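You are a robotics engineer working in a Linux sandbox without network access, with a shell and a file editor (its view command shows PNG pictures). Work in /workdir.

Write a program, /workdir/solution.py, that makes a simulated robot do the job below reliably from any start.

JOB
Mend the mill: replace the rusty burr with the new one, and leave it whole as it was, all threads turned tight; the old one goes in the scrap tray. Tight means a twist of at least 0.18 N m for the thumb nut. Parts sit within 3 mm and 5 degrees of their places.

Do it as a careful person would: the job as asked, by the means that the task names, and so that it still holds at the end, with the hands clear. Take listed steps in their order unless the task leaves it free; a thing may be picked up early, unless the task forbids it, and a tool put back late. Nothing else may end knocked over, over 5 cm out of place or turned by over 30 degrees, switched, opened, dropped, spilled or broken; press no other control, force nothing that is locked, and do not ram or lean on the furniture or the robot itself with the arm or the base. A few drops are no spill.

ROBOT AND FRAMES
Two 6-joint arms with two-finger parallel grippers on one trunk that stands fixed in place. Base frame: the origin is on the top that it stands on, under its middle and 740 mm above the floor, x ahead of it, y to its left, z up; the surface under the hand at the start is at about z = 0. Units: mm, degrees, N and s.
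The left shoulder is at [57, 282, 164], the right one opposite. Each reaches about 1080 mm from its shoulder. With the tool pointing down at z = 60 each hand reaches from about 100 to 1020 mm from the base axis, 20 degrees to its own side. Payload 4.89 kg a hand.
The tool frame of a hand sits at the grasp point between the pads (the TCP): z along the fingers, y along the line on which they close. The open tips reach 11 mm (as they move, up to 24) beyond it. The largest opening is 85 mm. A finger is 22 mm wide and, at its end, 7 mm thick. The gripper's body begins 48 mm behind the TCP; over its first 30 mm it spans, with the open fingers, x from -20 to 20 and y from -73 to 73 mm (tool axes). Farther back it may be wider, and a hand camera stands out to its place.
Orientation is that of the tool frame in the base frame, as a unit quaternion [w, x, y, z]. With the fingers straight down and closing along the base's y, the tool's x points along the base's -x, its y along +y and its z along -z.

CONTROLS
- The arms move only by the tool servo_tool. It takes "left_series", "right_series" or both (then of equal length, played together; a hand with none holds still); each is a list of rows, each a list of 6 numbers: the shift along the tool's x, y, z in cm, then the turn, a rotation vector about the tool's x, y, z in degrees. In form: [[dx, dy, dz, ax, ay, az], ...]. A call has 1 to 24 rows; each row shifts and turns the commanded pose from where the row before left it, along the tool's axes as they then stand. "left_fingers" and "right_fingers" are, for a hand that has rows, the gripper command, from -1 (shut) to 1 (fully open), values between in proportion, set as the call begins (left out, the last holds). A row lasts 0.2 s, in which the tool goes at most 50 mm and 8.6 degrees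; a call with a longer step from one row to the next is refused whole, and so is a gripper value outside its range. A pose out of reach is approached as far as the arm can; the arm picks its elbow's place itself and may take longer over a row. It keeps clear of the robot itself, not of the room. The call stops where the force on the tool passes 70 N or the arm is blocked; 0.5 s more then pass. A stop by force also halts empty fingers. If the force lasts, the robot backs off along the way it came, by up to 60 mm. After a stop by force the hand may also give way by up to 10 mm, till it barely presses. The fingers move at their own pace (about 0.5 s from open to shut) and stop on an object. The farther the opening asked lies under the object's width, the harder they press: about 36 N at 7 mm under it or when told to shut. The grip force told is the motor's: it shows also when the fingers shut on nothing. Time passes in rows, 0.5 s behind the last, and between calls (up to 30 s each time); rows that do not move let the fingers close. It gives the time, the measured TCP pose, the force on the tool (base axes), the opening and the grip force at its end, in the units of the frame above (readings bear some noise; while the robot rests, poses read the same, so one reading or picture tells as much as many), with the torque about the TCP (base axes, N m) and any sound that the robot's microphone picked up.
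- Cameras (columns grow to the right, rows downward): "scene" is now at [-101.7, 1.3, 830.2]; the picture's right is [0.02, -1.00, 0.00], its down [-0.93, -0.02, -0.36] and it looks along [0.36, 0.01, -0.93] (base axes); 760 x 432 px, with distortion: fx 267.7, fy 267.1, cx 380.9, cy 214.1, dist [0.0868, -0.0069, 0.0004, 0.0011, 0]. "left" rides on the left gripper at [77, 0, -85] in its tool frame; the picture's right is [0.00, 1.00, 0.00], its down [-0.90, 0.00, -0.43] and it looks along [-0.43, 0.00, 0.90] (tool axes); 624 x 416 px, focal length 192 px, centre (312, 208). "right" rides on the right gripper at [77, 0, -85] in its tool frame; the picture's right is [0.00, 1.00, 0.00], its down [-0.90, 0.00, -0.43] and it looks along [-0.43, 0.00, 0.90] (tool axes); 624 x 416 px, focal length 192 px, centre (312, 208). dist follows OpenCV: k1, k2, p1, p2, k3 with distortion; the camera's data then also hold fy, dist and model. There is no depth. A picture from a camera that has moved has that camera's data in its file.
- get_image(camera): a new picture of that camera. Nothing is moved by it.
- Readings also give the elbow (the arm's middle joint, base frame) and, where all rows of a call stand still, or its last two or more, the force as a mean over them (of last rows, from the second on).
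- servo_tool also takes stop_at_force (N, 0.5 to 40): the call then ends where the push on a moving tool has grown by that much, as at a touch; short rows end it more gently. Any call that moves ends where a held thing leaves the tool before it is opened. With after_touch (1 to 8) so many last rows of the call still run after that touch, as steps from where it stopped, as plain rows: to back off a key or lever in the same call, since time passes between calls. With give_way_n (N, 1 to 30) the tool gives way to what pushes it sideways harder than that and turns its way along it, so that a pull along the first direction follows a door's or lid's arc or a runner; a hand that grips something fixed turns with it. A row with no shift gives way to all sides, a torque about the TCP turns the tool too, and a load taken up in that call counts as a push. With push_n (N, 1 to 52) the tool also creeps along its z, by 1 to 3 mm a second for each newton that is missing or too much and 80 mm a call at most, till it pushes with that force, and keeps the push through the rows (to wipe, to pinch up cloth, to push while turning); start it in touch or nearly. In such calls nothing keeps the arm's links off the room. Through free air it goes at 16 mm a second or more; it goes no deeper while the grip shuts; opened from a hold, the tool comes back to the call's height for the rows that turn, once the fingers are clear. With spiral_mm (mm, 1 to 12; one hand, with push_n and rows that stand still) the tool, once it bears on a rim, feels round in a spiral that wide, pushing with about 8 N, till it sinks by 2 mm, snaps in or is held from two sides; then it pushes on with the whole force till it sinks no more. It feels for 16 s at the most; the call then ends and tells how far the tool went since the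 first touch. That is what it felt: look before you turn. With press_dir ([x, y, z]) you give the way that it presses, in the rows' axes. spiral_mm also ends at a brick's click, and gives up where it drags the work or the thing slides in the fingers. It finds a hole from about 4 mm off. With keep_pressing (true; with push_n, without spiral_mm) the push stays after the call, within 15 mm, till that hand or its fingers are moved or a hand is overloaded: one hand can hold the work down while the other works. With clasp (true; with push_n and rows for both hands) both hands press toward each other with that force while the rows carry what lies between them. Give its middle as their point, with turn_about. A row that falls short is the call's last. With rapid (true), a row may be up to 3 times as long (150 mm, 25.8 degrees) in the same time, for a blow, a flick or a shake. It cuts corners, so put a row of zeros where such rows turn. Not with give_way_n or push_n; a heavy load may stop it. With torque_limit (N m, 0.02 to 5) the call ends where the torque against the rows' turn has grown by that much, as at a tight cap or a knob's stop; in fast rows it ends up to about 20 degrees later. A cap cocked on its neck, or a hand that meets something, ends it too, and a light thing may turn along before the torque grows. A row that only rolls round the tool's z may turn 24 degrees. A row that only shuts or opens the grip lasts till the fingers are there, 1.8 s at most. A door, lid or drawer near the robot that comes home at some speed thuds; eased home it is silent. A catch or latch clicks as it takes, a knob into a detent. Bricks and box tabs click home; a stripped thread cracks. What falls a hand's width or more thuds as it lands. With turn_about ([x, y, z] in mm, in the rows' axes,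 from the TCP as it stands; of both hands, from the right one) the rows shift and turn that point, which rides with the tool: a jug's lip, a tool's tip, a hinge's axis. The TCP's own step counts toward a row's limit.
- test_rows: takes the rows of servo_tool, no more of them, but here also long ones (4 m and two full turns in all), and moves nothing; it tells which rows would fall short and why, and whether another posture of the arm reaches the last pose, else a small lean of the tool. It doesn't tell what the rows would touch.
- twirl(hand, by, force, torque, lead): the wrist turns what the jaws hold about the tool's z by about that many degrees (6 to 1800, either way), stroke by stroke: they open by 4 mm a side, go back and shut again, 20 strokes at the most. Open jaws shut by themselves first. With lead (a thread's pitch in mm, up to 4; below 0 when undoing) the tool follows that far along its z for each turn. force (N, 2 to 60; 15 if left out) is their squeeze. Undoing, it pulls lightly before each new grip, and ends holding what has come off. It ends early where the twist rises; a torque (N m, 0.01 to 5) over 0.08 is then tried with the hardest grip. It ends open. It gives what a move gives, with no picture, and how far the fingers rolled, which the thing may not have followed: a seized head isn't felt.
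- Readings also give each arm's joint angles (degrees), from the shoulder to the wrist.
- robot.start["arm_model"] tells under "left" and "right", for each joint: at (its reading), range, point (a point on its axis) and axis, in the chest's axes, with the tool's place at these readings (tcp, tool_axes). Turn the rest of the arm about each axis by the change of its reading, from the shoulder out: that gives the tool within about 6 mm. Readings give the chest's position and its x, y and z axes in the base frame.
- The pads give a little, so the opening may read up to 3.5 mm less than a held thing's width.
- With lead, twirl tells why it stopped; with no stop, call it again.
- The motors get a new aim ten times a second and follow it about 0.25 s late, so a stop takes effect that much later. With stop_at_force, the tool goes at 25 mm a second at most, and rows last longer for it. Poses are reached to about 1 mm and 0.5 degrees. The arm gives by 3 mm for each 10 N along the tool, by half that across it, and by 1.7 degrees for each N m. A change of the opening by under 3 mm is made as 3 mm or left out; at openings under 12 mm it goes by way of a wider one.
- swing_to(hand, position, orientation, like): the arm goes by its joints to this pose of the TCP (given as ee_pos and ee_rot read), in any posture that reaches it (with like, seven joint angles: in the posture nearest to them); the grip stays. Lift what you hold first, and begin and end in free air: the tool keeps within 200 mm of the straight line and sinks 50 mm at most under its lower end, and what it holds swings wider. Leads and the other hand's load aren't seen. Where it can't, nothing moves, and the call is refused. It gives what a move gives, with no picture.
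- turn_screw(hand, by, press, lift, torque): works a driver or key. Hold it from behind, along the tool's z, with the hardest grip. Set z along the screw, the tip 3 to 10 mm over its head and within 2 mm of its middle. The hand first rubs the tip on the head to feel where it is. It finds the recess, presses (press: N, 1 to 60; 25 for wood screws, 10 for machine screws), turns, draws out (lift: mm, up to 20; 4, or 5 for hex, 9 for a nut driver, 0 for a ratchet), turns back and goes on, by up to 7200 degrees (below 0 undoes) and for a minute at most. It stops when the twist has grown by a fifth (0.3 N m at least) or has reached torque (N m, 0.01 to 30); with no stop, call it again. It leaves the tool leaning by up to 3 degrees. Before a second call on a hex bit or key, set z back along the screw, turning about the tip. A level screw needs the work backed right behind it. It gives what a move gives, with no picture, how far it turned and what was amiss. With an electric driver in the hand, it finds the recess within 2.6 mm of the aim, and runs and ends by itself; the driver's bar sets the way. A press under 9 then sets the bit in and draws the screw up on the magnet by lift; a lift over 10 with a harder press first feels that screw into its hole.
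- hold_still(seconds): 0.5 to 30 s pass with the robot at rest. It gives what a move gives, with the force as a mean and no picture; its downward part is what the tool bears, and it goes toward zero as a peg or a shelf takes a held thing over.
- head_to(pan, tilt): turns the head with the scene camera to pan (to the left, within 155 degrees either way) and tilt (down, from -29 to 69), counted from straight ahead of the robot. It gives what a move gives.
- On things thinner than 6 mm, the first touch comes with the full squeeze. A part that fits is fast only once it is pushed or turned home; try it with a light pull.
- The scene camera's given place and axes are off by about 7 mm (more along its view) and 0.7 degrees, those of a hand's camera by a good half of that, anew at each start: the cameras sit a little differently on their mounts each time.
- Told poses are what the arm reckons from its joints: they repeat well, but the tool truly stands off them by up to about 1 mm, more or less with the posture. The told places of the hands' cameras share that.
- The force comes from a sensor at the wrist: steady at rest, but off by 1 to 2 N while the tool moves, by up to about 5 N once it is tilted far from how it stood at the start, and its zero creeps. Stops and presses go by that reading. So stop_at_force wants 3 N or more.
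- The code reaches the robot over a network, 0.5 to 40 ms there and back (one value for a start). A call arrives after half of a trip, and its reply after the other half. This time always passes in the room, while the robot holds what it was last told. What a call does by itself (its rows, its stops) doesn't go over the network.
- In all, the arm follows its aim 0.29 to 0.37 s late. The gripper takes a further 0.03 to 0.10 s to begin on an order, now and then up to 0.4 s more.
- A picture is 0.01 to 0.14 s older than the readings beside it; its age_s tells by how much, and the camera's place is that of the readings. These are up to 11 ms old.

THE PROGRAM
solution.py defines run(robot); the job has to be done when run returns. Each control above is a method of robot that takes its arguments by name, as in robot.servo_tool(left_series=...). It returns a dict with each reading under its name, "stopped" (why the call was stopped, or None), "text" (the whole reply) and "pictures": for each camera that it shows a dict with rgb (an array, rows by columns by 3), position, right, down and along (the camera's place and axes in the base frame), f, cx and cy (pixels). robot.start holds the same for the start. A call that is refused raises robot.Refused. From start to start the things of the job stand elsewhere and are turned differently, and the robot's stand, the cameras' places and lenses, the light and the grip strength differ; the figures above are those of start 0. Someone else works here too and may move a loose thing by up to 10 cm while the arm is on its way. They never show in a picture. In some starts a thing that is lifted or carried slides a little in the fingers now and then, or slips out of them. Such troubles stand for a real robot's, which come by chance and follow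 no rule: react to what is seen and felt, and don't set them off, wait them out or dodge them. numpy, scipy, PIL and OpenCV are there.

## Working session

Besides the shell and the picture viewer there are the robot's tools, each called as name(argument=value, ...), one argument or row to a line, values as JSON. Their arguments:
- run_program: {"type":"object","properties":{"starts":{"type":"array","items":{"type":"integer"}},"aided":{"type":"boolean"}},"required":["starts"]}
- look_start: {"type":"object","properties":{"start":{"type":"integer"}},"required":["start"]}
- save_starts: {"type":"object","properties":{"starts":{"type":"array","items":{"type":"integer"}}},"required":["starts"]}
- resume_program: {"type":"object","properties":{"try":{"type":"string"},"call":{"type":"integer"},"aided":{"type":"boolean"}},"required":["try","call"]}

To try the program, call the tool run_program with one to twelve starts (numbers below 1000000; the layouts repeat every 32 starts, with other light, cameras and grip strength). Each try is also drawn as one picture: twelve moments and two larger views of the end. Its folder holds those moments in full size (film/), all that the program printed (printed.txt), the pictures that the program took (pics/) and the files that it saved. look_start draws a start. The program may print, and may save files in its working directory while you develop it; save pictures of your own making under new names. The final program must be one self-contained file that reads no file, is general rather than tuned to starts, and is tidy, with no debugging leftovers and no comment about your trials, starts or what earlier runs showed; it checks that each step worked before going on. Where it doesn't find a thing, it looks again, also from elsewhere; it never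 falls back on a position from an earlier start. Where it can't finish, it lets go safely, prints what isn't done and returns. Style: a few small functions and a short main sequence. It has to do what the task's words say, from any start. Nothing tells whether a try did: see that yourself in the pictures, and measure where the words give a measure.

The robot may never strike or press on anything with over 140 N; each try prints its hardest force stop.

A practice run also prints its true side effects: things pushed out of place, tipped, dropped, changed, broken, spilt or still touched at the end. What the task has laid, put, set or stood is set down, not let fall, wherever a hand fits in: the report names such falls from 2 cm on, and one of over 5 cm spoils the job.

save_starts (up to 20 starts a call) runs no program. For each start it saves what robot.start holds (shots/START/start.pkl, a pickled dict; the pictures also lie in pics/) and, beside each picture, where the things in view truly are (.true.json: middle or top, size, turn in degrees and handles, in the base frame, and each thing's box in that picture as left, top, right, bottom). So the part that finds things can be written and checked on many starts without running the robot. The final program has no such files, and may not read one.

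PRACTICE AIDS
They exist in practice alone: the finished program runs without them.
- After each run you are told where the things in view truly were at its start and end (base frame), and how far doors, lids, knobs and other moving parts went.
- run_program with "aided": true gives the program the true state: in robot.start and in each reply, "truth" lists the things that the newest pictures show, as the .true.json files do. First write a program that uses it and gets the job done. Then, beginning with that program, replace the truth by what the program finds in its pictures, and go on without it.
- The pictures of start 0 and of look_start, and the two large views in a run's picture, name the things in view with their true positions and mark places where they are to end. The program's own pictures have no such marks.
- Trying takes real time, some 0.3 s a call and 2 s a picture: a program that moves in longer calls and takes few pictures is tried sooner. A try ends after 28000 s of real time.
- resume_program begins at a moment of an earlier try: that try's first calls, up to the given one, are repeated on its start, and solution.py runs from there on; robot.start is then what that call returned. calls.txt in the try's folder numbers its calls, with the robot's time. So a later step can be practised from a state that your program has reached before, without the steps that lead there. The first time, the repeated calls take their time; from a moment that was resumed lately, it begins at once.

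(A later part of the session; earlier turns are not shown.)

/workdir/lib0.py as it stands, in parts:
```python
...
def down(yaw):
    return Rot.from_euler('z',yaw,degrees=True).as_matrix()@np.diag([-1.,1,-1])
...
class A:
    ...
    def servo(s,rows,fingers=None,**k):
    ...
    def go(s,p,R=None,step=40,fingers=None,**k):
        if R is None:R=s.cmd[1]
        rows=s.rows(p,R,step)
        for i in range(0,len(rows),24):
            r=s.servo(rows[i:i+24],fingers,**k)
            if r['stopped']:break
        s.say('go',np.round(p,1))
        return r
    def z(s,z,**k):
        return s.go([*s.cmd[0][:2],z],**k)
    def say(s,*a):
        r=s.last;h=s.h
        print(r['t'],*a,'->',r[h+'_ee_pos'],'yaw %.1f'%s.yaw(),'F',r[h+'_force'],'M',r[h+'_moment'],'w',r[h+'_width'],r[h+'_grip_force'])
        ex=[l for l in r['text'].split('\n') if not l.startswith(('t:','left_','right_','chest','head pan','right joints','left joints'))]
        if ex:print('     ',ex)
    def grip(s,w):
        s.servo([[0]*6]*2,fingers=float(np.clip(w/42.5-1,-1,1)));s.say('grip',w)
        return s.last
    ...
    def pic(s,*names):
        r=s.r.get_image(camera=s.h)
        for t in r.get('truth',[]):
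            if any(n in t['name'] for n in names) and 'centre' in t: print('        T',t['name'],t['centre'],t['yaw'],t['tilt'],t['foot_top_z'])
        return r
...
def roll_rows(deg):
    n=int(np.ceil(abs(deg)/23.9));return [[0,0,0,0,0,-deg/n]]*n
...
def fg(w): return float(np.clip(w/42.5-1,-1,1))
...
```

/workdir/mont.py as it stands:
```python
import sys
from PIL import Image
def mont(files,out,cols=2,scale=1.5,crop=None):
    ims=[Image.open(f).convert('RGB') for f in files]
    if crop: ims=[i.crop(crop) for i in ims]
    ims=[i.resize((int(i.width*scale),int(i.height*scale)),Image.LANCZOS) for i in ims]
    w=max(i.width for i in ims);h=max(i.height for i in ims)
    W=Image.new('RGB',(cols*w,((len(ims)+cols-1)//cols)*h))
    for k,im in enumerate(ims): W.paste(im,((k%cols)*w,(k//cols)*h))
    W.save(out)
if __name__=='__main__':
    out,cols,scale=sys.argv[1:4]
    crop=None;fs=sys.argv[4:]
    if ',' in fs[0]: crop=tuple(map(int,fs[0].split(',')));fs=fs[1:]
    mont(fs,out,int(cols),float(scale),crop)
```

resume_program(
  try="runs/011_start0",
  call=86,
  aided=true,
)

```text
start 0: the program ran to its end; ended at 257 s after 52 calls; force stops 0; side effects: none; picture: runs/012_start0/film.png
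truly, at the start (base frame, mm): mill body middle [190.0, 32.0, 58.0], turned -86.0 degrees; new burr middle [260.0, -162.0, 31.0], turned -71.0 degrees; cone shaft middle [190.0, 31.0, 113.0], turned -86.0 degrees; red hopper middle [190.0, 32.0, 121.0], turned -86.0 degrees; mill crank middle [192.0, -7.0, 164.0], turned -86.0 degrees; thumb nut middle [185.0, 97.0, 114.0], turned -86.0 degrees; thumb nut middle [194.0, -34.0, 114.0], turned -86.0 degrees; rusty burr middle [190.0, 32.0, 89.0], turned -86.0 degrees; scrap tray top [214.0, 309.0, 4.0], turned -82.0 degrees; leaflet middle [431.0, 154.0, 133.0], turned -89.0 degrees; scrap tray middle [214.0, 309.0, 14.0], turned -82.0 degrees
truly, at the end (base frame, mm): mill body middle [189.0, 31.0, 58.0], turned -86.0 degrees; new burr middle [260.0, -162.0, 31.0], turned -71.0 degrees; cone shaft middle [190.0, 32.0, 113.0], turned -86.0 degrees; red hopper middle [379.0, -191.0, 21.0], turned -86.0 degrees; mill crank middle [143.0, -158.0, 18.0], turned -86.0 degrees; thumb nut middle [281.0, -84.0, 10.0], turned -9.0 degrees; thumb nut middle [330.0, -99.0, 10.0], turned -10.0 degrees; rusty burr middle [215.0, 309.0, 15.0], turned -86.0 degrees; scrap tray top [214.0, 309.0, 4.0], turned -82.0 degrees; maple block middle [260.0, -162.0, 10.0], turned -71.0 degrees; leaflet middle [431.0, 154.0, 133.0], turned -89.0 degrees; scrap tray middle [214.0, 309.0, 14.0], turned -82.0 degrees
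haft [190.0, 32.0, 113.0] -86.0 0 [63.0, 162.0]
        T rusty burr [189.0, 31.0, 89.0] -86.0 0 [78.0, 100.0]
234.5 go [189.6  31.7 130. ] -> [190.5, 31.3, 129.6] yaw 93.6 F [-0.3, 0.3, -1.7] M [-0.07, -0.04, -0.03] w 46.1 35.6
        T mill body [189.0, 31.0, 58.0] -86.0 0 [0.0, 115.0]
        T cone shaft [190.0, 32.0, 113.0] -86.0 0 [63.0, 162.0]
        T rusty burr [190.0, 31.0, 103.0] -86.0 0 [92.0, 114.0]
237.2 go [189.6  31.7 220. ] -> [189.5, 31.3, 220.4] yaw 93.6 F [-0.5, 0.8, -1.7] M [-0.13, -0.07, -0.02] w 46.1 35.2
        T mill body [189.0, 31.0, 58.0] -86.0 0 [0.0, 115.0]
        T cone shaft [190.0, 32.0, 113.0] -86.0 0 [63.0, 162.0]
        T rusty burr [189.0, 31.0, 194.0] -86.0 0 [183.0, 205.0]
239.2 go [214 309 220] -> [215.0, 309.4, 219.3] yaw 93.6 F [-0.7, 0.3, -1.1] M [-0.03, -0.1, 0.01] w 46.1 35.6
240.9 go [214. 309.  45.] -> [214.3, 308.9, 44.0] yaw 93.6 F [-0.3, 0.4, -0.8] M [-0.07, -0.03, 0.02] w 46.1 36.4
242.2 go [214. 309.  20.] -> [215.0, 309.1, 41.8] yaw 93.6 F [-0.1, 0.0, 1.5] M [-0.07, -0.03, 0.0] w 46.1 35.9
      ["stopped in row 4 (right hand): the force on the tool changed by as much as was asked; the commanded pose now lies on the row's line, as far along as the tool got"]
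243.5 grip 56 -> [215.1, 309.1, 41.7] yaw 93.6 F [-0.3, 0.6, 0.9] M [-0.1, -0.02, -0.01] w 56.4 0.2
        T rusty burr [215.0, 309.0, 15.0] -86.0 0 [4.0, 26.0]
245.1 go [214. 309. 220.] -> [214.8, 308.4, 220.9] yaw 93.6 F [-0.2, 0.3, 0.5] M [-0.05, -0.03, -0.03] w 56.4 0.1
        T rusty burr [215.0, 309.0, 15.0] -86.0 0 [4.0, 26.0]
247.2 go [189.6  31.7 220. ] -> [189.7, 30.9, 219.7] yaw 93.7 F [-0.5, 0.7, 0.9] M [-0.1, -0.09, 0.0] w 56.4 0.1
        T mill body [189.0, 31.0, 58.0] -86.0 0 [0.0, 115.0]
        T cone shaft [190.0, 32.0, 113.0] -86.0 0 [63.0, 162.0]
248.3 go [189.6  31.7 170. ] -> [189.6, 31.6, 170.3] yaw 93.7 F [-0.3, 0.3, 1.2] M [-0.06, -0.05, 0.0] w 56.4 0.1
249.3 go [189.6  31.7 220. ] -> [189.7, 31.4, 220.8] yaw 93.7 F [-0.5, 0.0, 0.4] M [-0.01, -0.08, -0.01] w 56.4 0.1
252.4 go [189.6  31.7 220. ] -> [189.7, 31.5, 220.4] yaw -0.2 F [-0.5, 0.5, 0.8] M [-0.1, -0.09, -0.04] w 56.4 0.1
253.2 go [189.6  31.7 190. ] -> [189.6, 31.6, 189.5] yaw -0.0 F [-0.4, 0.0, 1.0] M [-0.02, -0.05, 0.01] w 56.4 0.1
254.1 go [189.6  31.7 220. ] -> [189.5, 31.6, 220.5] yaw -0.0 F [-0.7, 0.1, 0.5] M [-0.03, -0.09, -0.01] w 56.4 0.0
257.1 go [189.6  31.7 220. ] -> [189.5, 31.7, 220.2] yaw 93.9 F [0.0, 0.2, 0.6] M [-0.05, 0.0, -0.03] w 56.4 0.2
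```

```bash
cd /workdir; sed -n 1,45p runs/012_start0/printed.txt | cut -c1-160;  P=runs/012_start0/pics;  F=($(ls $P/*right.png)); echo ${F[@]##*/}; N=${#F[@]}; python3 mont.py pics/a.png 4 1.5 152,86,472,416 ${F[@]:$((N-21)):12};python3 mont.py pics/b.png 3 2 152,46,472,376 ${F[@]:$((N-9)):9}; tail -1 runs/012_start0/calls.txt
```

```text
206.2 go [189.6  31.7 220. ] -> [189.9, 31.6, 219.7] yaw 93.6 F [-0.1, 0.4, 0.5] M [-0.09, -0.03, 0.01] w 75.2 0.0
207.0 go [189.6  31.7 180. ] -> [190.1, 31.9, 179.8] yaw 93.6 F [-0.1, 0.1, 1.0] M [-0.03, -0.01, 0.0] w 75.2 0.1
209.4 go [189.6  31.7 138. ] -> [190.1, 31.7, 138.3] yaw 93.6 F [-0.4, 0.2, 0.8] M [-0.07, -0.06, -0.01] w 75.2 0.0
210.6 grip 0 -> [190.1, 31.6, 138.4] yaw 93.6 F [-0.1, 0.0, 1.1] M [-0.04, 0.0, -0.03] w 60.1 35.3
        T mill body [189.0, 31.0, 58.0] -86.0 0 [0.0, 115.0]
        T cone shaft [190.0, 32.0, 113.0] -86.0 0 [63.0, 162.0]
        T red hopper [190.0, 31.0, 121.0] -86.0 0 [100.0, 142.0]
212.5 go [189.6  31.7 160. ] -> [189.6, 31.2, 160.4] yaw 93.6 F [-0.6, 0.9, -1.7] M [-0.15, -0.08, -0.02] w 60.1 35.9
        T mill body [189.0, 31.0, 58.0] -86.0 0 [0.0, 115.0]
        T cone shaft [190.0, 32.0, 113.0] -86.0 0 [63.0, 162.0]
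        T red hopper [190.0, 31.0, 143.0] -86.0 0 [122.0, 164.0]
        T rusty burr [190.0, 32.0, 89.0] -86.0 0 [78.0, 100.0]
214.6 go [189.6  31.7 230. ] -> [190.1, 31.6, 230.3] yaw 93.6 F [-0.5, -0.1, -1.6] M [-0.02, -0.05, -0.04] w 60.1 35.3
        T mill body [189.0, 31.0, 58.0] -86.0 0 [0.0, 115.0]
        T cone shaft [190.0, 32.0, 113.0] -86.0 0 [63.0, 162.0]
        T red hopper [190.0, 32.0, 213.0] -86.0 0 [192.0, 234.0]
        T rusty burr [190.0, 32.0, 89.0] -86.0 0 [78.0, 100.0]
216.9 go [ 380 -190  230] -> [379.2, -191.8, 231.0] yaw 93.6 F [0.1, 0.6, -1.4] M [-0.12, 0.02, -0.03] w 60.1 35.6
218.5 go [ 380. -190.   45.] -> [378.7, -190.8, 45.3] yaw 93.7 F [-0.5, -0.1, -0.5] M [-0.02, -0.1, -0.01] w 60.1 35.8
        T red hopper [379.0, -191.0, 28.0] -86.0 0 [7.0, 49.0]
220.4 go [ 380. -190.   25.] -> [378.8, -191.1, 38.3] yaw 93.6 F [0.1, 0.2, -0.1] M [-0.02, -0.06, 0.0] w 60.1 35.3
      ["stopped in row 7 (right hand): the force on the tool changed by as much as was asked; the commanded pose now lies on the row's line, as far along as the
221.6 grip 75 -> [378.8, -191.2, 38.2] yaw 93.6 F [0.0, 0.3, 0.6] M [-0.02, -0.01, -0.01] w 75.2 0.0
        T red hopper [379.0, -191.0, 21.0] -86.0 0 [0.0, 42.0]
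223.3 go [ 380. -190.  220.] -> [379.2, -191.5, 220.7] yaw 93.6 F [-0.4, 0.2, 0.0] M [-0.03, -0.04, -0.02] w 75.2 0.0
225.7 go [189.6  31.7 220. ] -> [189.7, 31.9, 219.8] yaw 93.6 F [0.3, 0.1, 0.9] M [-0.03, 0.03, -0.02] w 60.3 0.0
        T mill body [189.0, 31.0, 58.0] -86.0 0 [0.0, 115.0]
        T cone shaft [190.0, 32.0, 113.0] -86.0 0 [63.0, 162.0]
        T rusty burr [190.0, 32.0, 89.0] -86.0 0 [78.0, 100.0]
226.8 go [189.6  31.7 170. ] -> [189.9, 31.7, 169.4] yaw 93.6 F [0.0, 0.7, 1.3] M [-0.13, 0.02, 0.01] w 60.3 0.1
227.6 go [189.6  31.7 130. ] -> [189.6, 31.5, 129.3] yaw 93.6 F [0.0, 0.3, 0.8] M [-0.07, 0.0, 0.01] w 60.3 0.1
230.4 go [189.6  31.7 104. ] -> [189.6, 31.4, 113.6] yaw 93.6 F [-0.3, 0.2, 1.8] M [-0.05, -0.02, 0.0] w 60.3 0.1
      ["stopped in row 11 (right hand): the force on the tool changed by as much as was asked; the commanded pose now lies on the row's line, as far along as th
        T mill body [189.0, 31.0, 58.0] -86.0 0 [0.0, 115.0]
        T cone shaft [190.0, 32.0, 113.0] -86.0 0 [63.0, 162.0]
        T rusty burr [190.0, 32.0, 89.0] -86.0 0 [78.0, 100.0]
231.2 go [189.6  31.7 115.6] -> [189.5, 31.4, 115.9] yaw 93.6 F [-0.7, 0.5, 0.6] M [-0.1, -0.08, -0.03] w 60.3 0.2
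233.0 grip 0 -> [189.5, 31.3, 116.0] yaw 93.6 F [-0.3, 0.6, 0.5] M [-0.03, -0.05, -0.04] w 46.1 36.2
        T mill body [189.0, 31.0, 58.0] -86.0 0 [0.0, 115.0]
        T cone shaft [190.0, 32.0, 113.0] -86.0 0 [63.0, 162.0]
        T rusty burr [189.0, 31.0, 89.0] -86.0 0 [78.0, 100.0]
234.5 go [189.6  31.7 130. ] -> [190.5, 31.3, 129.6] yaw 93.6 F [-0.3, 0.3, -1.7] M [-0.07, -0.04, -0.03] w 46.1 35.6
        T mill body [189.0, 31.0, 58.0] -86.0 0 [0.0, 115.0]
        T cone shaft [190.0, 32.0, 113.0] -86.0 0 [63.0, 162.0]
        T rusty burr [190.0, 31.0, 103.0] -86.0 0 [92.0, 114.0]
115_right.png 118_right.png 120_right.png 123_right.png 125_right.png 127_right.png 130_right.png 133_right.png 136_right.png 138_right.png 140_right.png 142_right.png 144_right.png 147_right.png 149_right.png 152_right.png 157_right.png 159_right.png 161_right.png 163_right.png 167_right.png 169_right.png
138 257.1 s servo_tool
```

View /workdir/pics/a.png

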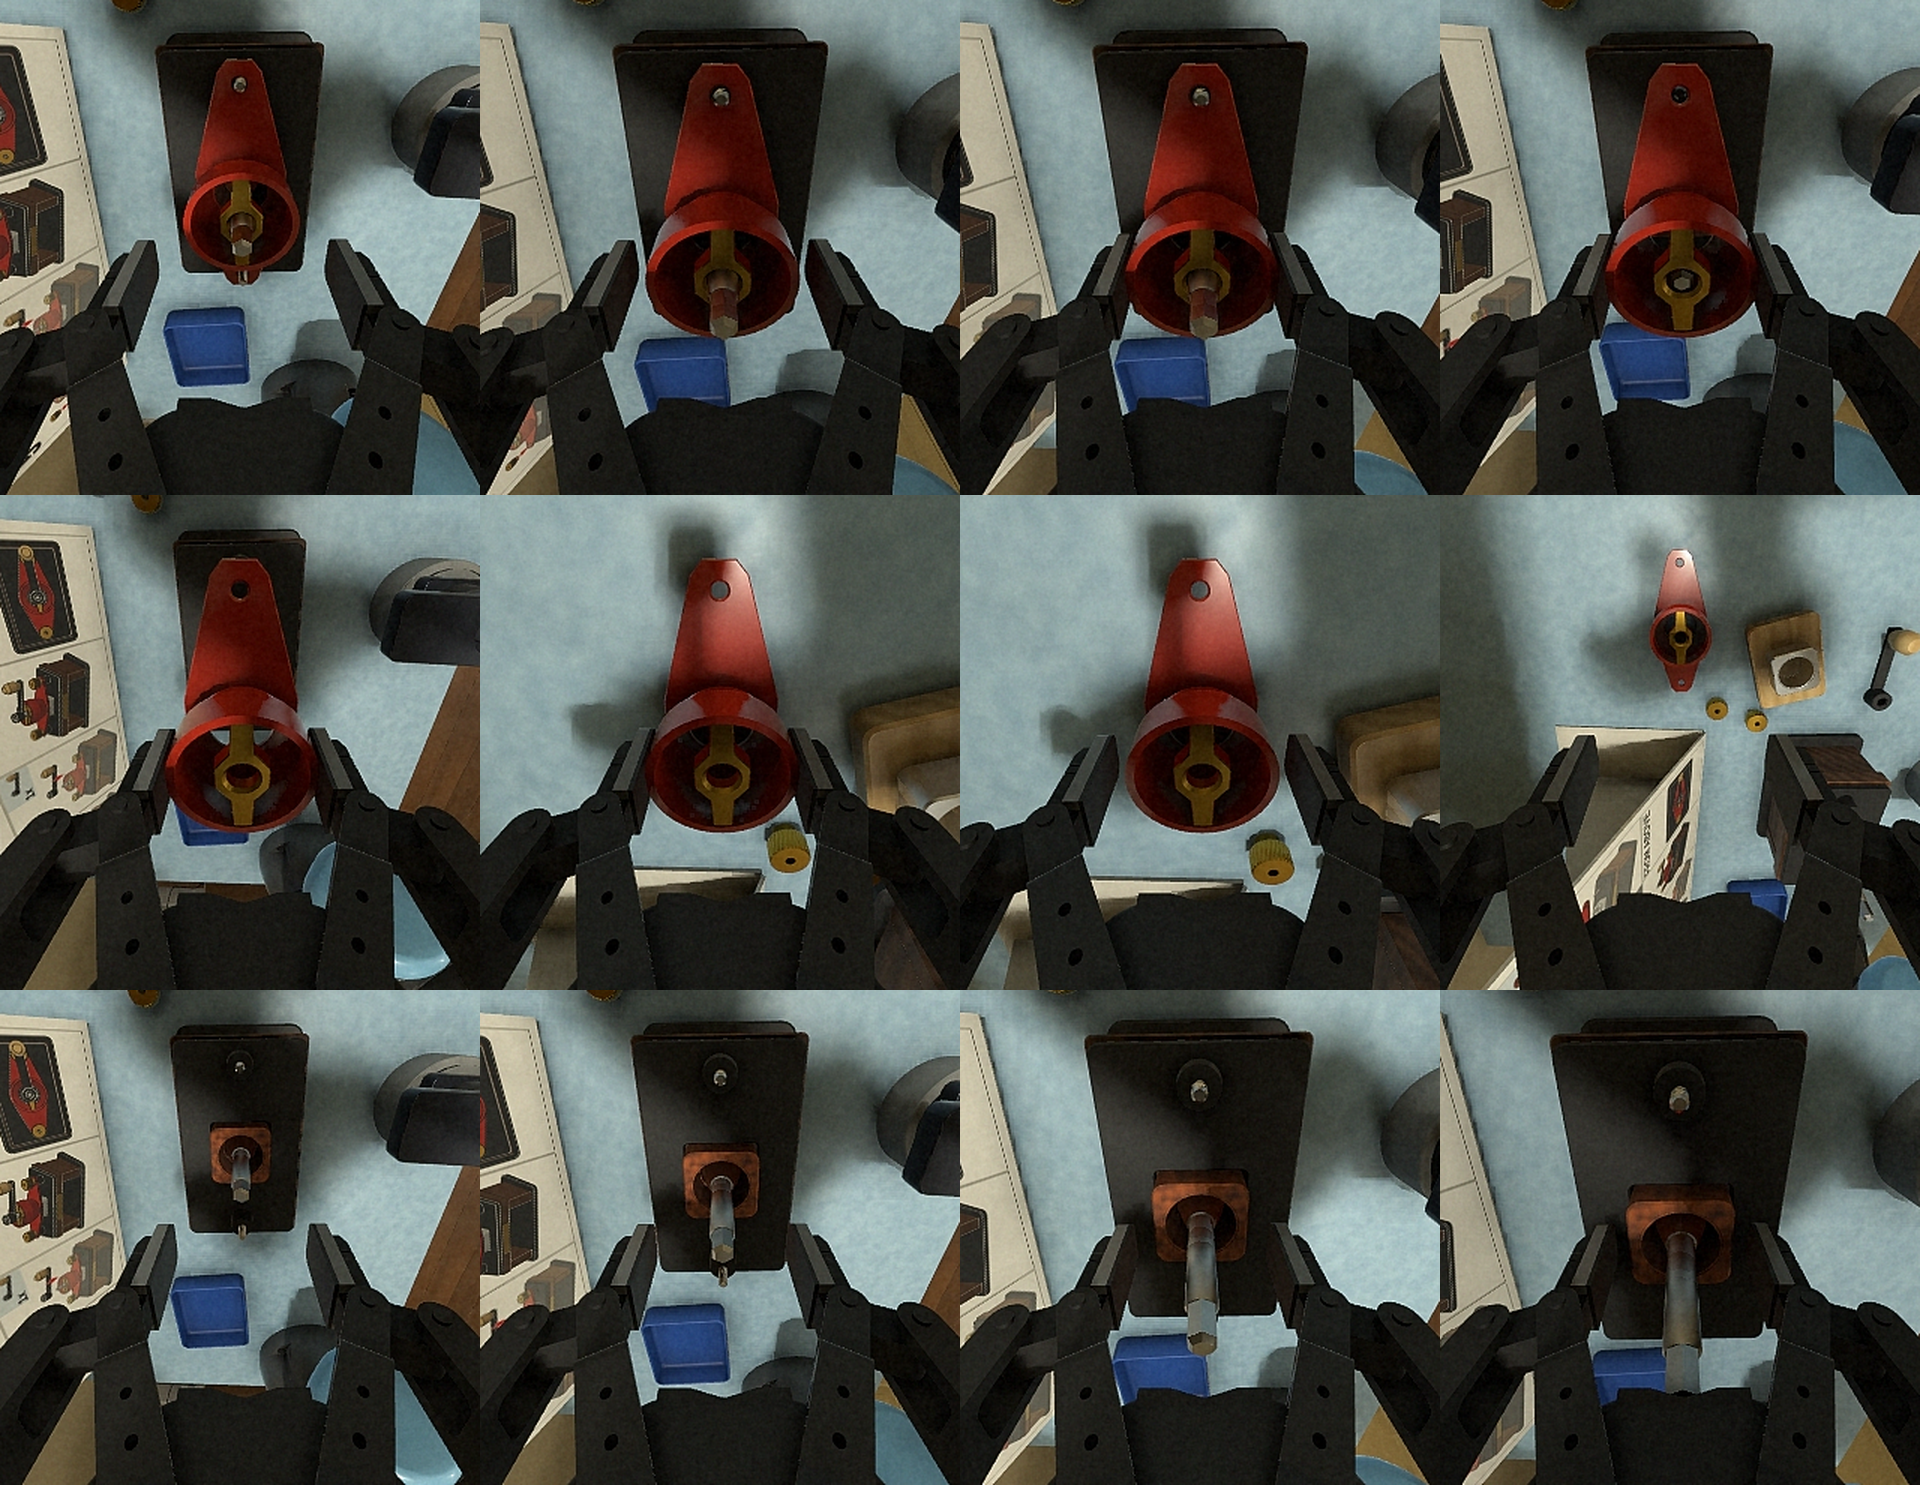

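View /workdir/pics/b.png

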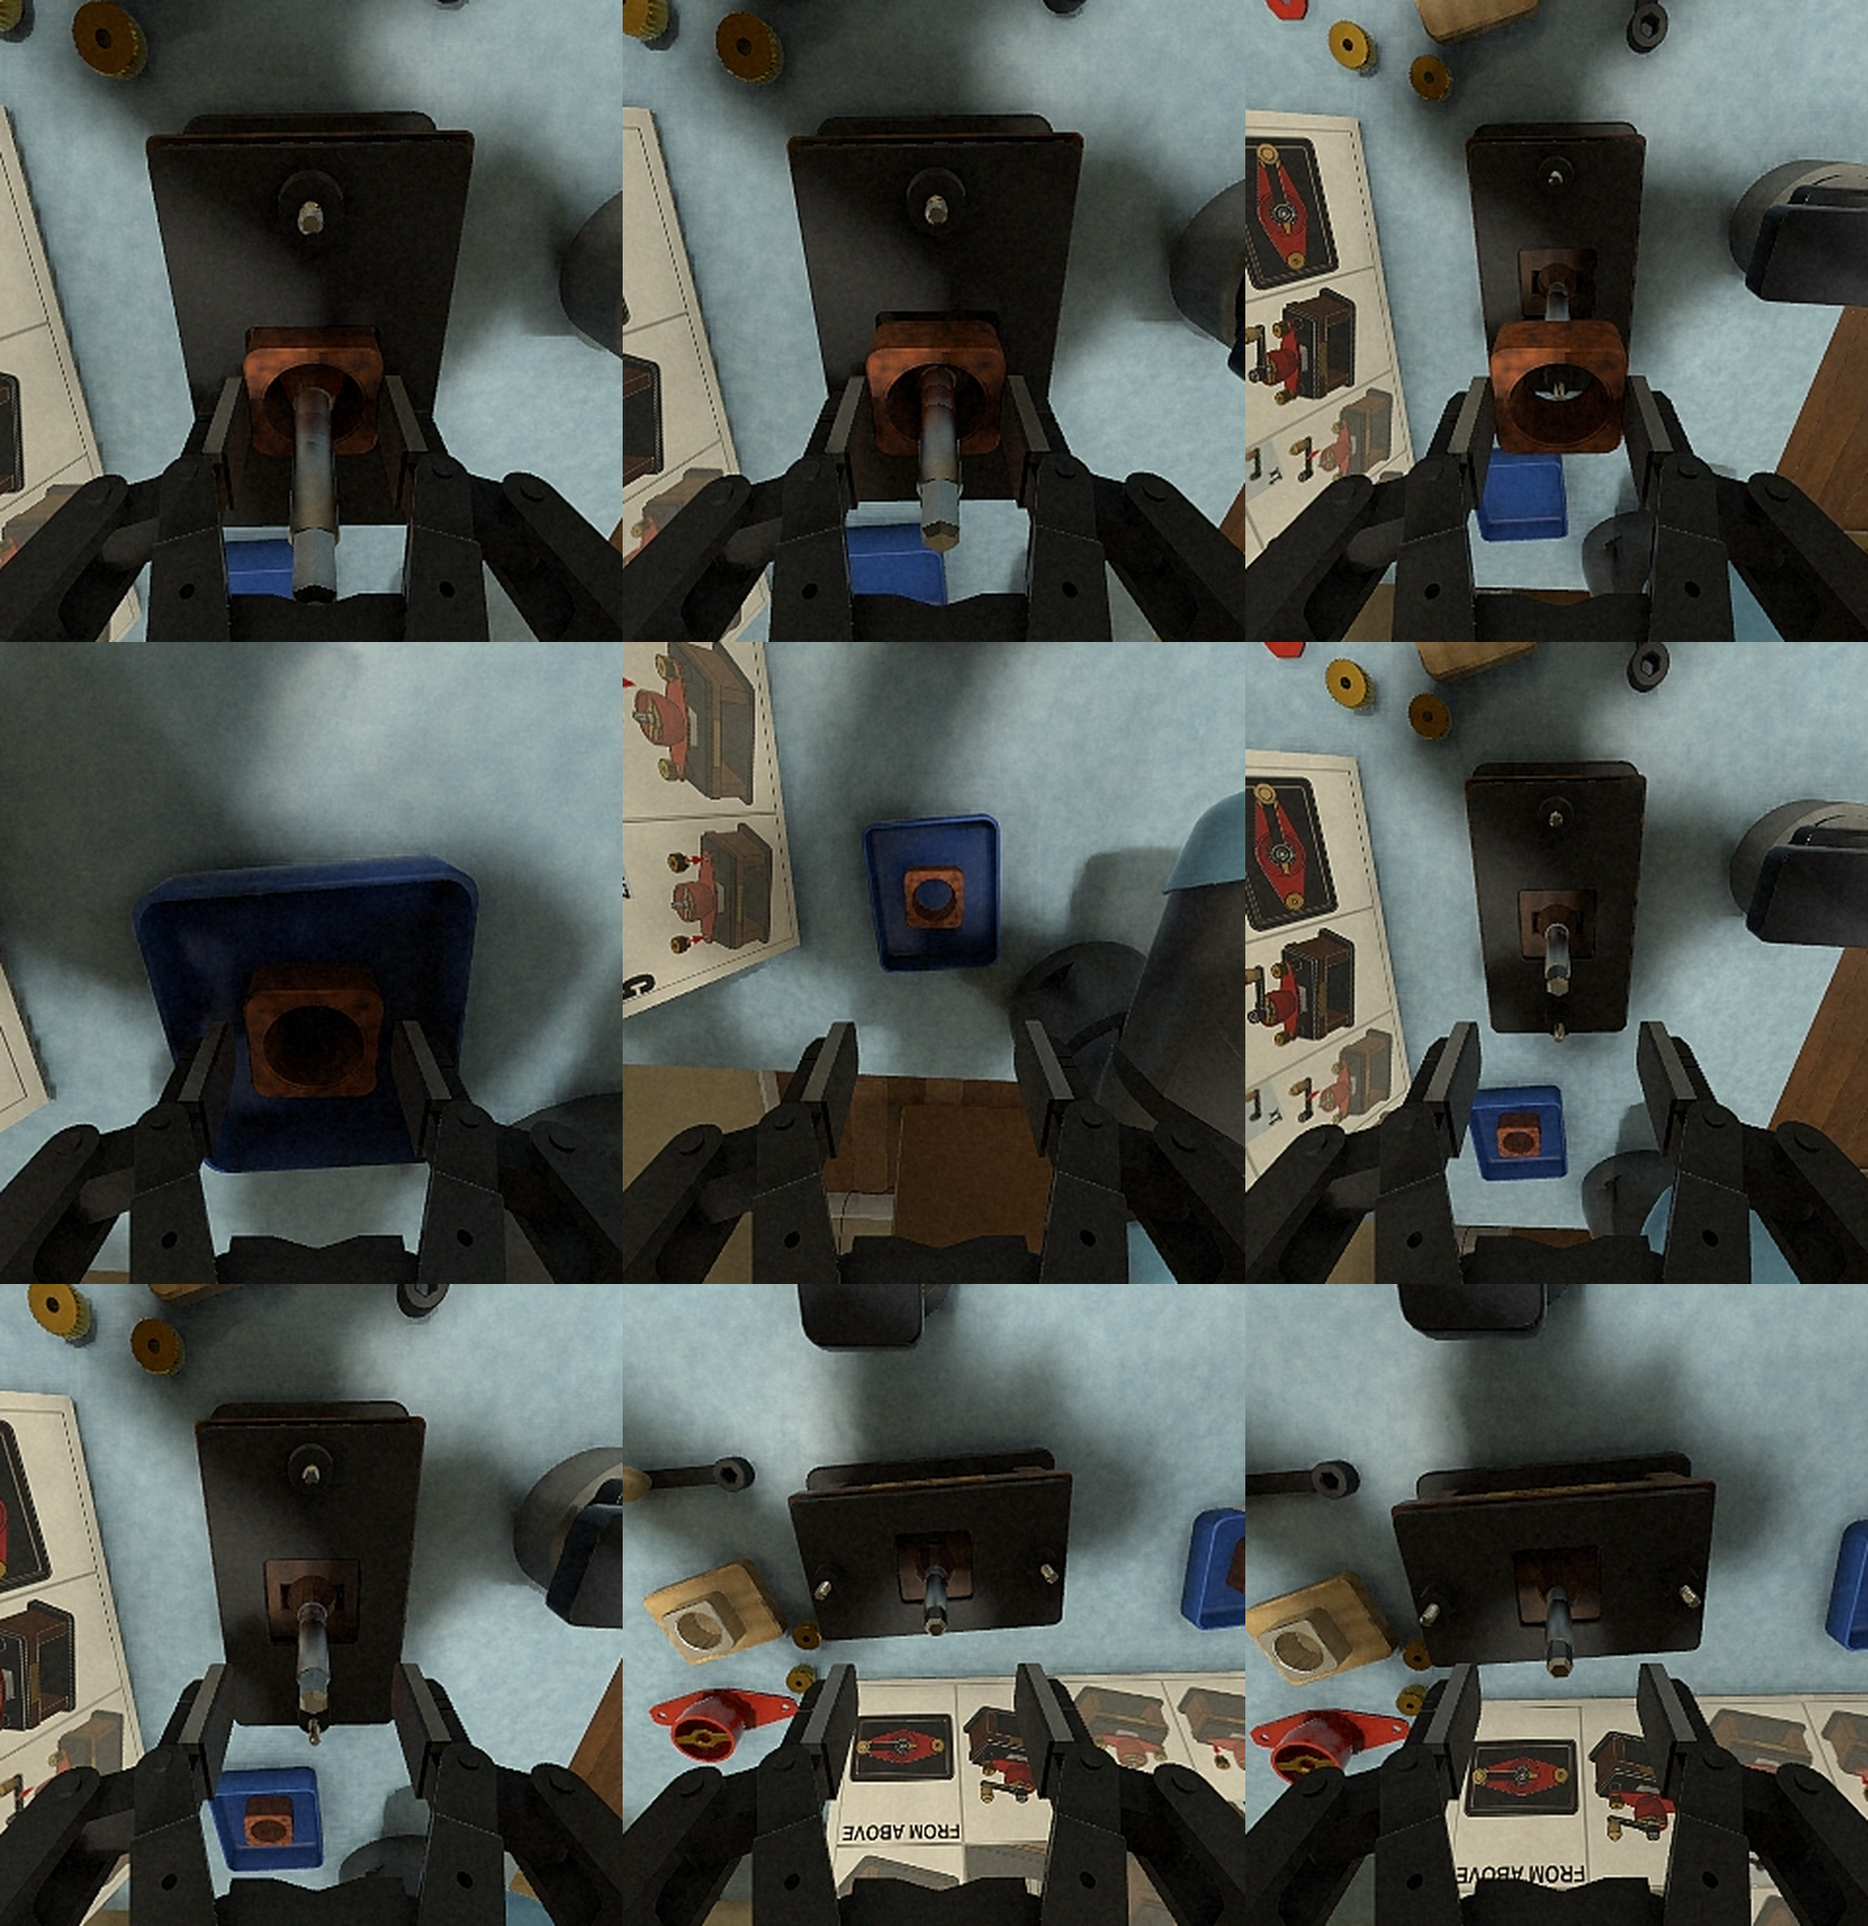

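```bash
cd /workdir; cat >> lib0.py <<'E'
def doup(a,lo=-80,hi=215,n=12):
    for k in range(n):
        a.servo(Z*2,fingers=-1);f0=np.array(a.last['right_mean force']);a.say('shut',f0)
        r=a.servo(roll_rows(lo-hi),torque_limit=0.1);a.say('turn')
        if r['stopped']: return k
        a.servo(Z+roll_rows(hi-lo)+[[0,0,(hi-lo)/3600,0,0,0]],fingers=fg(35));a.say('back')
E
cat > e1.py <<'E'
def run(robot):
    import time
    a=A(robot,'right')
    C=np.array([189.6,31.6]);psi=-86;u=np.array([np.cos(np.radians(psi)),np.sin(np.radians(psi))]);th=psi+180
    a.cmd=(np.array([189.6,31.7,220]),down(94))
    a.go([260,-162,220],down(109),fingers=fg(62));a.z(120);a.pic('new');a.z(57.5);a.pic();a.grip(0);a.pic('new');a.z(220);a.pic('new')
    a.go([*C,220],down(th));a.pic('new');a.z(130,step=10);a.z(112,step=1.5,stop_at_force=5);a.pic('new','body','shaft');a.grip(60);a.pic('new','body','shaft');a.z(220);a.pic('new')
    a.go([379,-191.1,220],fingers=fg(75));a.z(38.5);a.grip(0);a.z(230);a.go([*C,230]);a.pic('hopper');a.z(205);a.z(130,step=4,stop_at_force=6);a.pic('hopper','shaft','body');a.grip(75);a.pic('hopper','shaft','body');a.z(200)
    N=C+66*u
    a.go([330.3,-99.6,200],fingers=fg(36));a.z(32.5);a.grip(0);a.z(200);a.go([*N,200],down(170));a.go([*N,160],down(215));a.z(135,step=2,stop_at_force=5);a.pic('nut')
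    a.z(a.cmd[0][2]-1)
    r=a.servo(roll_rows(-295),torque_limit=0.1);a.say('first');a.pic('nut')
E
cat lib0.py e1.py > solution.py
```

```text
(no output)
```

resume_program(
  try="runs/012_start0",
  call=138,
  aided=true,
)

```text
start 0: the program ran to its end; ended at 309 s after 41 calls; force stops 0; side effects: mill nut1 is still touched; picture: runs/013_start0/film.png
truly, at the start (base frame, mm): mill body middle [190.0, 32.0, 58.0], turned -86.0 degrees; new burr middle [260.0, -162.0, 31.0], turned -71.0 degrees; cone shaft middle [190.0, 31.0, 113.0], turned -86.0 degrees; red hopper middle [190.0, 32.0, 121.0], turned -86.0 degrees; mill crank middle [192.0, -7.0, 164.0], turned -86.0 degrees; thumb nut middle [185.0, 97.0, 114.0], turned -86.0 degrees; thumb nut middle [194.0, -34.0, 114.0], turned -86.0 degrees; rusty burr middle [190.0, 32.0, 89.0], turned -86.0 degrees; scrap tray top [214.0, 309.0, 4.0], turned -82.0 degrees; leaflet middle [431.0, 154.0, 133.0], turned -89.0 degrees; scrap tray middle [214.0, 309.0, 14.0], turned -82.0 degrees
truly, at the end (base frame, mm): mill body middle [189.0, 31.0, 58.0], turned -86.0 degrees; new burr middle [190.0, 32.0, 89.0], turned -86.0 degrees; cone shaft middle [190.0, 32.0, 113.0], turned -86.0 degrees; red hopper middle [190.0, 32.0, 121.0], turned -86.0 degrees; mill crank middle [143.0, -158.0, 18.0], turned -86.0 degrees; thumb nut middle [281.0, -84.0, 10.0], turned -9.0 degrees; thumb nut middle [194.0, -35.0, 119.0], turned 175.0 degrees; rusty burr middle [215.0, 309.0, 15.0], turned -86.0 degrees; scrap tray top [214.0, 309.0, 4.0], turned -82.0 degrees; maple block middle [259.0, -162.0, 10.0], turned -71.0 degrees; leaflet middle [431.0, 154.0, 133.0], turned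 -89.0 degrees; scrap tray middle [214.0, 309.0, 14.0], turned -82.0 degrees; hinge pin middle [282.0, -387.0, 21.0], turned -90.0 degrees; pin rest middle [285.0, -415.0, 11.0], turned -90.0 degrees; hinge pin middle [282.0, -443.0, 21.0], turned -90.0 degrees; red knob middle [197.0, -460.0, 18.0], turned 90.0 degrees
 red hopper [189.0, 32.0, 212.0] -86.0 0 [190.0, 233.0]
285.0 go [189.6  31.6 205. ] -> [189.4, 31.5, 204.4] yaw 94.0 F [-1.0, 0.0, -0.3] M [-0.01, -0.14, -0.01] w 60.1 35.7
289.3 go [189.6  31.6 130. ] -> [190.0, 31.4, 139.0] yaw 94.0 F [-0.4, 0.0, -0.9] M [-0.03, -0.06, 0.0] w 60.1 36.0
      ["stopped in row 19 (right hand): the force on the tool changed by as much as was asked; the commanded pose now lies on the row's line, as far along as the tool got"]
        T mill body [189.0, 31.0, 58.0] -86.0 0 [0.0, 115.0]
        T cone shaft [190.0, 32.0, 113.0] -86.0 0 [63.0, 162.0]
        T red hopper [190.0, 32.0, 121.0] -86.0 0 [100.0, 142.0]
290.6 grip 75 -> [190.0, 31.4, 139.0] yaw 94.0 F [-0.3, -0.1, 0.9] M [0.0, -0.05, 0.01] w 75.2 0.1
        T mill body [189.0, 31.0, 58.0] -86.0 0 [0.0, 115.0]
        T cone shaft [190.0, 32.0, 113.0] -86.0 0 [63.0, 162.0]
        T red hopper [190.0, 32.0, 121.0] -86.0 0 [100.0, 142.0]
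291.7 go [189.6  31.6 200. ] -> [190.1, 30.9, 199.8] yaw 94.0 F [-0.6, 0.0, 0.2] M [-0.01, -0.09, 0.01] w 75.2 0.0
293.3 go [330.3 -99.6 200. ] -> [330.4, -99.8, 200.0] yaw 94.0 F [-0.7, 0.0, 0.8] M [-0.03, -0.12, 0.0] w 36.4 0.0
294.9 go [330.3 -99.6  32.5] -> [329.8, -100.2, 32.5] yaw 94.0 F [0.1, 0.1, 1.1] M [-0.03, 0.01, 0.01] w 36.4 0.1
296.1 grip 0 -> [329.7, -100.2, 32.5] yaw 94.0 F [-0.5, 0.1, 1.3] M [-0.03, -0.06, 0.02] w 25.2 35.6
297.8 go [330.3 -99.6 200. ] -> [329.6, -100.4, 199.8] yaw 94.0 F [-0.4, 0.1, 0.1] M [-0.04, -0.06, -0.01] w 25.2 36.0
300.4 go [194.2 -34.2 200. ] -> [194.5, -34.6, 199.7] yaw 169.6 F [-0.6, -0.2, 0.3] M [0.04, -0.1, -0.02] w 25.2 35.3
302.2 go [194.2 -34.2 160. ] -> [194.5, -34.5, 159.8] yaw -145.3 F [-0.1, 0.3, 0.9] M [-0.06, -0.01, 0.0] w 25.2 35.9
305.0 go [194.2 -34.2 135. ] -> [194.5, -34.1, 142.7] yaw -145.3 F [0.0, 0.1, 1.9] M [0.01, -0.06, 0.02] w 25.2 35.0
      ["stopped in row 11 (right hand): the force on the tool changed by as much as was asked; the commanded pose now lies on the row's line, as far along as the tool got"]
        T thumb nut [281.0, -84.0, 10.0] -9.0 0 [0.0, 20.0]
        T thumb nut [194.0, -35.0, 120.0] 110.0 0 [110.0, 130.0]
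305.8 go [194.2 -34.2 141.7] -> [194.5, -34.1, 142.7] yaw -145.3 F [2.9, -0.9, 4.0] M [0.04, -0.04, 0.02] w 25.2 36.1
309.2 first -> [194.1, -33.5, 142.0] yaw -80.3 F [-0.6, 3.5, 0.8] M [-0.03, 0.01, 0.02] w 25.2 35.7
        T thumb nut [281.0, -84.0, 10.0] -9.0 0 [0.0, 20.0]
        T thumb nut [194.0, -35.0, 119.0] 175.0 0 [109.0, 129.0]
```

```bash
cd /workdir; cat runs/013_start0/printed.txt | cut -c1-200; tail -1 runs/013_start0/calls.txt
```

```text
259.0 go [ 260 -162  220] -> [259.7, -162.4, 221.1] yaw 108.7 F [-0.7, 0.6, 0.9] M [-0.09, -0.08, -0.02] w 62.4 0.1
260.2 go [ 260. -162.  120.] -> [259.4, -162.3, 120.5] yaw 108.7 F [-0.2, 0.6, 0.9] M [-0.11, -0.03, -0.01] w 62.4 0.0
        T new burr [260.0, -162.0, 31.0] -71.0 0 [20.0, 42.0]
261.3 go [ 260.  -162.    57.5] -> [259.4, -162.6, 58.2] yaw 108.7 F [-0.5, 0.4, 0.7] M [-0.07, -0.05, 0.0] w 62.4 0.1
263.1 grip 0 -> [259.2, -162.6, 58.4] yaw 108.7 F [-0.5, 0.1, 1.0] M [-0.01, -0.05, 0.01] w 46.1 35.8
        T new burr [259.0, -162.0, 31.0] -71.0 0 [20.0, 42.0]
264.8 go [ 260. -162.  220.] -> [259.6, -162.2, 220.8] yaw 108.7 F [-0.5, -0.1, -1.3] M [0.0, -0.05, -0.02] w 46.1 35.4
        T new burr [259.0, -162.0, 193.0] -71.0 0 [182.0, 204.0]
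266.6 go [189.6  31.6 220. ] -> [189.4, 31.5, 220.3] yaw 94.1 F [-0.4, 0.1, -1.4] M [-0.03, -0.06, -0.01] w 46.1 35.4
        T new burr [189.0, 32.0, 193.0] -86.0 0 [182.0, 204.0]
269.1 go [189.6  31.6 130. ] -> [190.0, 30.6, 130.5] yaw 94.0 F [-0.7, 0.5, -0.5] M [-0.08, -0.09, -0.01] w 46.1 35.7
272.0 go [189.6  31.6 112. ] -> [190.0, 31.9, 116.6] yaw 94.0 F [-0.4, 0.5, 0.0] M [-0.09, -0.07, 0.02] w 46.1 35.3
      ["stopped in row 12 (right hand): the force on the tool changed by as much as was asked; the commanded pose now lies on the row's line, as far along as the tool got"]
        T mill body [189.0, 31.0, 58.0] -86.0 0 [0.0, 115.0]
        T new burr [190.0, 32.0, 89.0] -86.0 0 [78.0, 100.0]
        T cone shaft [190.0, 32.0, 113.0] -86.0 0 [63.0, 162.0]
273.3 grip 60 -> [190.0, 31.9, 116.5] yaw 94.0 F [-0.5, 0.3, 1.4] M [-0.07, -0.06, 0.01] w 60.3 0.1
        T mill body [189.0, 31.0, 58.0] -86.0 0 [0.0, 115.0]
        T new burr [190.0, 32.0, 89.0] -86.0 0 [78.0, 100.0]
        T cone shaft [190.0, 32.0, 113.0] -86.0 0 [63.0, 162.0]
274.6 go [189.6  31.6 220. ] -> [189.8, 31.3, 220.4] yaw 94.0 F [0.0, 0.2, 0.4] M [-0.04, 0.01, -0.01] w 60.3 0.1
        T new burr [190.0, 32.0, 89.0] -86.0 0 [78.0, 100.0]
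276.8 go [ 379.  -191.1  220. ] -> [379.0, -192.5, 219.7] yaw 94.0 F [-0.7, 0.6, 0.6] M [-0.1, -0.1, -0.01] w 75.2 0.0
278.5 go [ 379.  -191.1   38.5] -> [378.3, -192.0, 38.8] yaw 94.0 F [-0.9, 0.1, 1.5] M [-0.04, -0.13, -0.02] w 75.2 0.0
280.3 grip 0 -> [378.2, -192.0, 39.1] yaw 94.0 F [-1.2, 0.7, 0.9] M [-0.12, -0.16, -0.01] w 60.1 36.1
281.9 go [ 379.  -191.1  230. ] -> [378.1, -191.8, 230.6] yaw 94.0 F [-0.4, -0.1, -1.4] M [0.0, -0.07, -0.02] w 60.1 35.9
284.1 go [189.6  31.6 230. ] -> [188.9, 31.0, 229.5] yaw 94.0 F [0.1, 0.2, -1.1] M [-0.04, 0.0, -0.01] w 60.1 35.8
        T red hopper [189.0, 32.0, 212.0] -86.0 0 [190.0, 233.0]
285.0 go [189.6  31.6 205. ] -> [189.4, 31.5, 204.4] yaw 94.0 F [-1.0, 0.0, -0.3] M [-0.01, -0.14, -0.01] w 60.1 35.7
289.3 go [189.6  31.6 130. ] -> [190.0, 31.4, 139.0] yaw 94.0 F [-0.4, 0.0, -0.9] M [-0.03, -0.06, 0.0] w 60.1 36.0
      ["stopped in row 19 (right hand): the force on the tool changed by as much as was asked; the commanded pose now lies on the row's line, as far along as the tool got"]
        T mill body [189.0, 31.0, 58.0] -86.0 0 [0.0, 115.0]
        T cone shaft [190.0, 32.0, 113.0] -86.0 0 [63.0, 162.0]
        T red hopper [190.0, 32.0, 121.0] -86.0 0 [100.0, 142.0]
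290.6 grip 75 -> [190.0, 31.4, 139.0] yaw 94.0 F [-0.3, -0.1, 0.9] M [0.0, -0.05, 0.01] w 75.2 0.1
        T mill body [189.0, 31.0, 58.0] -86.0 0 [0.0, 115.0]
        T cone shaft [190.0, 32.0, 113.0] -86.0 0 [63.0, 162.0]
        T red hopper [190.0, 32.0, 121.0] -86.0 0 [100.0, 142.0]
291.7 go [189.6  31.6 200. ] -> [190.1, 30.9, 199.8] yaw 94.0 F [-0.6, 0.0, 0.2] M [-0.01, -0.09, 0.01] w 75.2 0.0
293.3 go [330.3 -99.6 200. ] -> [330.4, -99.8, 200.0] yaw 94.0 F [-0.7, 0.0, 0.8] M [-0.03, -0.12, 0.0] w 36.4 0.0
294.9 go [330.3 -99.6  32.5] -> [329.8, -100.2, 32.5] yaw 94.0 F [0.1, 0.1, 1.1] M [-0.03, 0.01, 0.01] w 36.4 0.1
296.1 grip 0 -> [329.7, -100.2, 32.5] yaw 94.0 F [-0.5, 0.1, 1.3] M [-0.03, -0.06, 0.02] w 25.2 35.6
297.8 go [330.3 -99.6 200. ] -> [329.6, -100.4, 199.8] yaw 94.0 F [-0.4, 0.1, 0.1] M [-0.04, -0.06, -0.01] w 25.2 36.0
300.4 go [194.2 -34.2 200. ] -> [194.5, -34.6, 199.7] yaw 169.6 F [-0.6, -0.2, 0.3] M [0.04, -0.1, -0.02] w 25.2 35.3
302.2 go [194.2 -34.2 160. ] -> [194.5, -34.5, 159.8] yaw -145.3 F [-0.1, 0.3, 0.9] M [-0.06, -0.01, 0.0] w 25.2 35.9
305.0 go [194.2 -34.2 135. ] -> [194.5, -34.1, 142.7] yaw -145.3 F [0.0, 0.1, 1.9] M [0.01, -0.06, 0.02] w 25.2 35.0
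      ["stopped in row 11 (right hand): the force on the tool changed by as much as was asked; the commanded pose now lies on the row's line, as far along as the tool got"]
        T thumb nut [281.0, -84.0, 10.0] -9.0 0 [0.0, 20.0]
        T thumb nut [194.0, -35.0, 120.0] 110.0 0 [110.0, 130.0]
305.8 go [194.2 -34.2 141.7] -> [194.5, -34.1, 142.7] yaw -145.3 F [2.9, -0.9, 4.0] M [0.04, -0.04, 0.02] w 25.2 36.1
309.2 first -> [194.1, -33.5, 142.0] yaw -80.3 F [-0.6, 3.5, 0.8] M [-0.03, 0.01, 0.02] w 25.2 35.7
        T thumb nut [281.0, -84.0, 10.0] -9.0 0 [0.0, 20.0]
        T thumb nut [194.0, -35.0, 119.0] 175.0 0 [109.0, 129.0]
179 309.2 s get_image
```

```bash
cd /workdir; cat > e1.py <<'E'
def run(robot):
    import time
    a=A(robot,'right')
    lo,hi=-80,215
    a.cmd=(np.array([194.2,-34.2,141.7]),down(lo))
    for k in range(8):
        a.servo(Z+roll_rows(hi-lo)+[[0,0,(hi-lo)/3600,0,0,0]],fingers=fg(35));a.say('back')
        a.servo(Z*2,fingers=-1);f0=np.array(a.last['right_mean force']);a.say('shut',f0)
        r=a.servo(roll_rows(lo-hi),torque_limit=0.08);a.say('turn')
        if r['stopped']: break
    a.pic('nut','body');print(r['text'])
    for k in range(10):
        r=a.servo([[0,0,0,0,0,2]]+Z*2);a.say('step')
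        if abs(r['right_moment'][2])>0.3: break
    a.pic('nut','body')
E
cat lib0.py e1.py > solution.py
```

```text
(no output)
```

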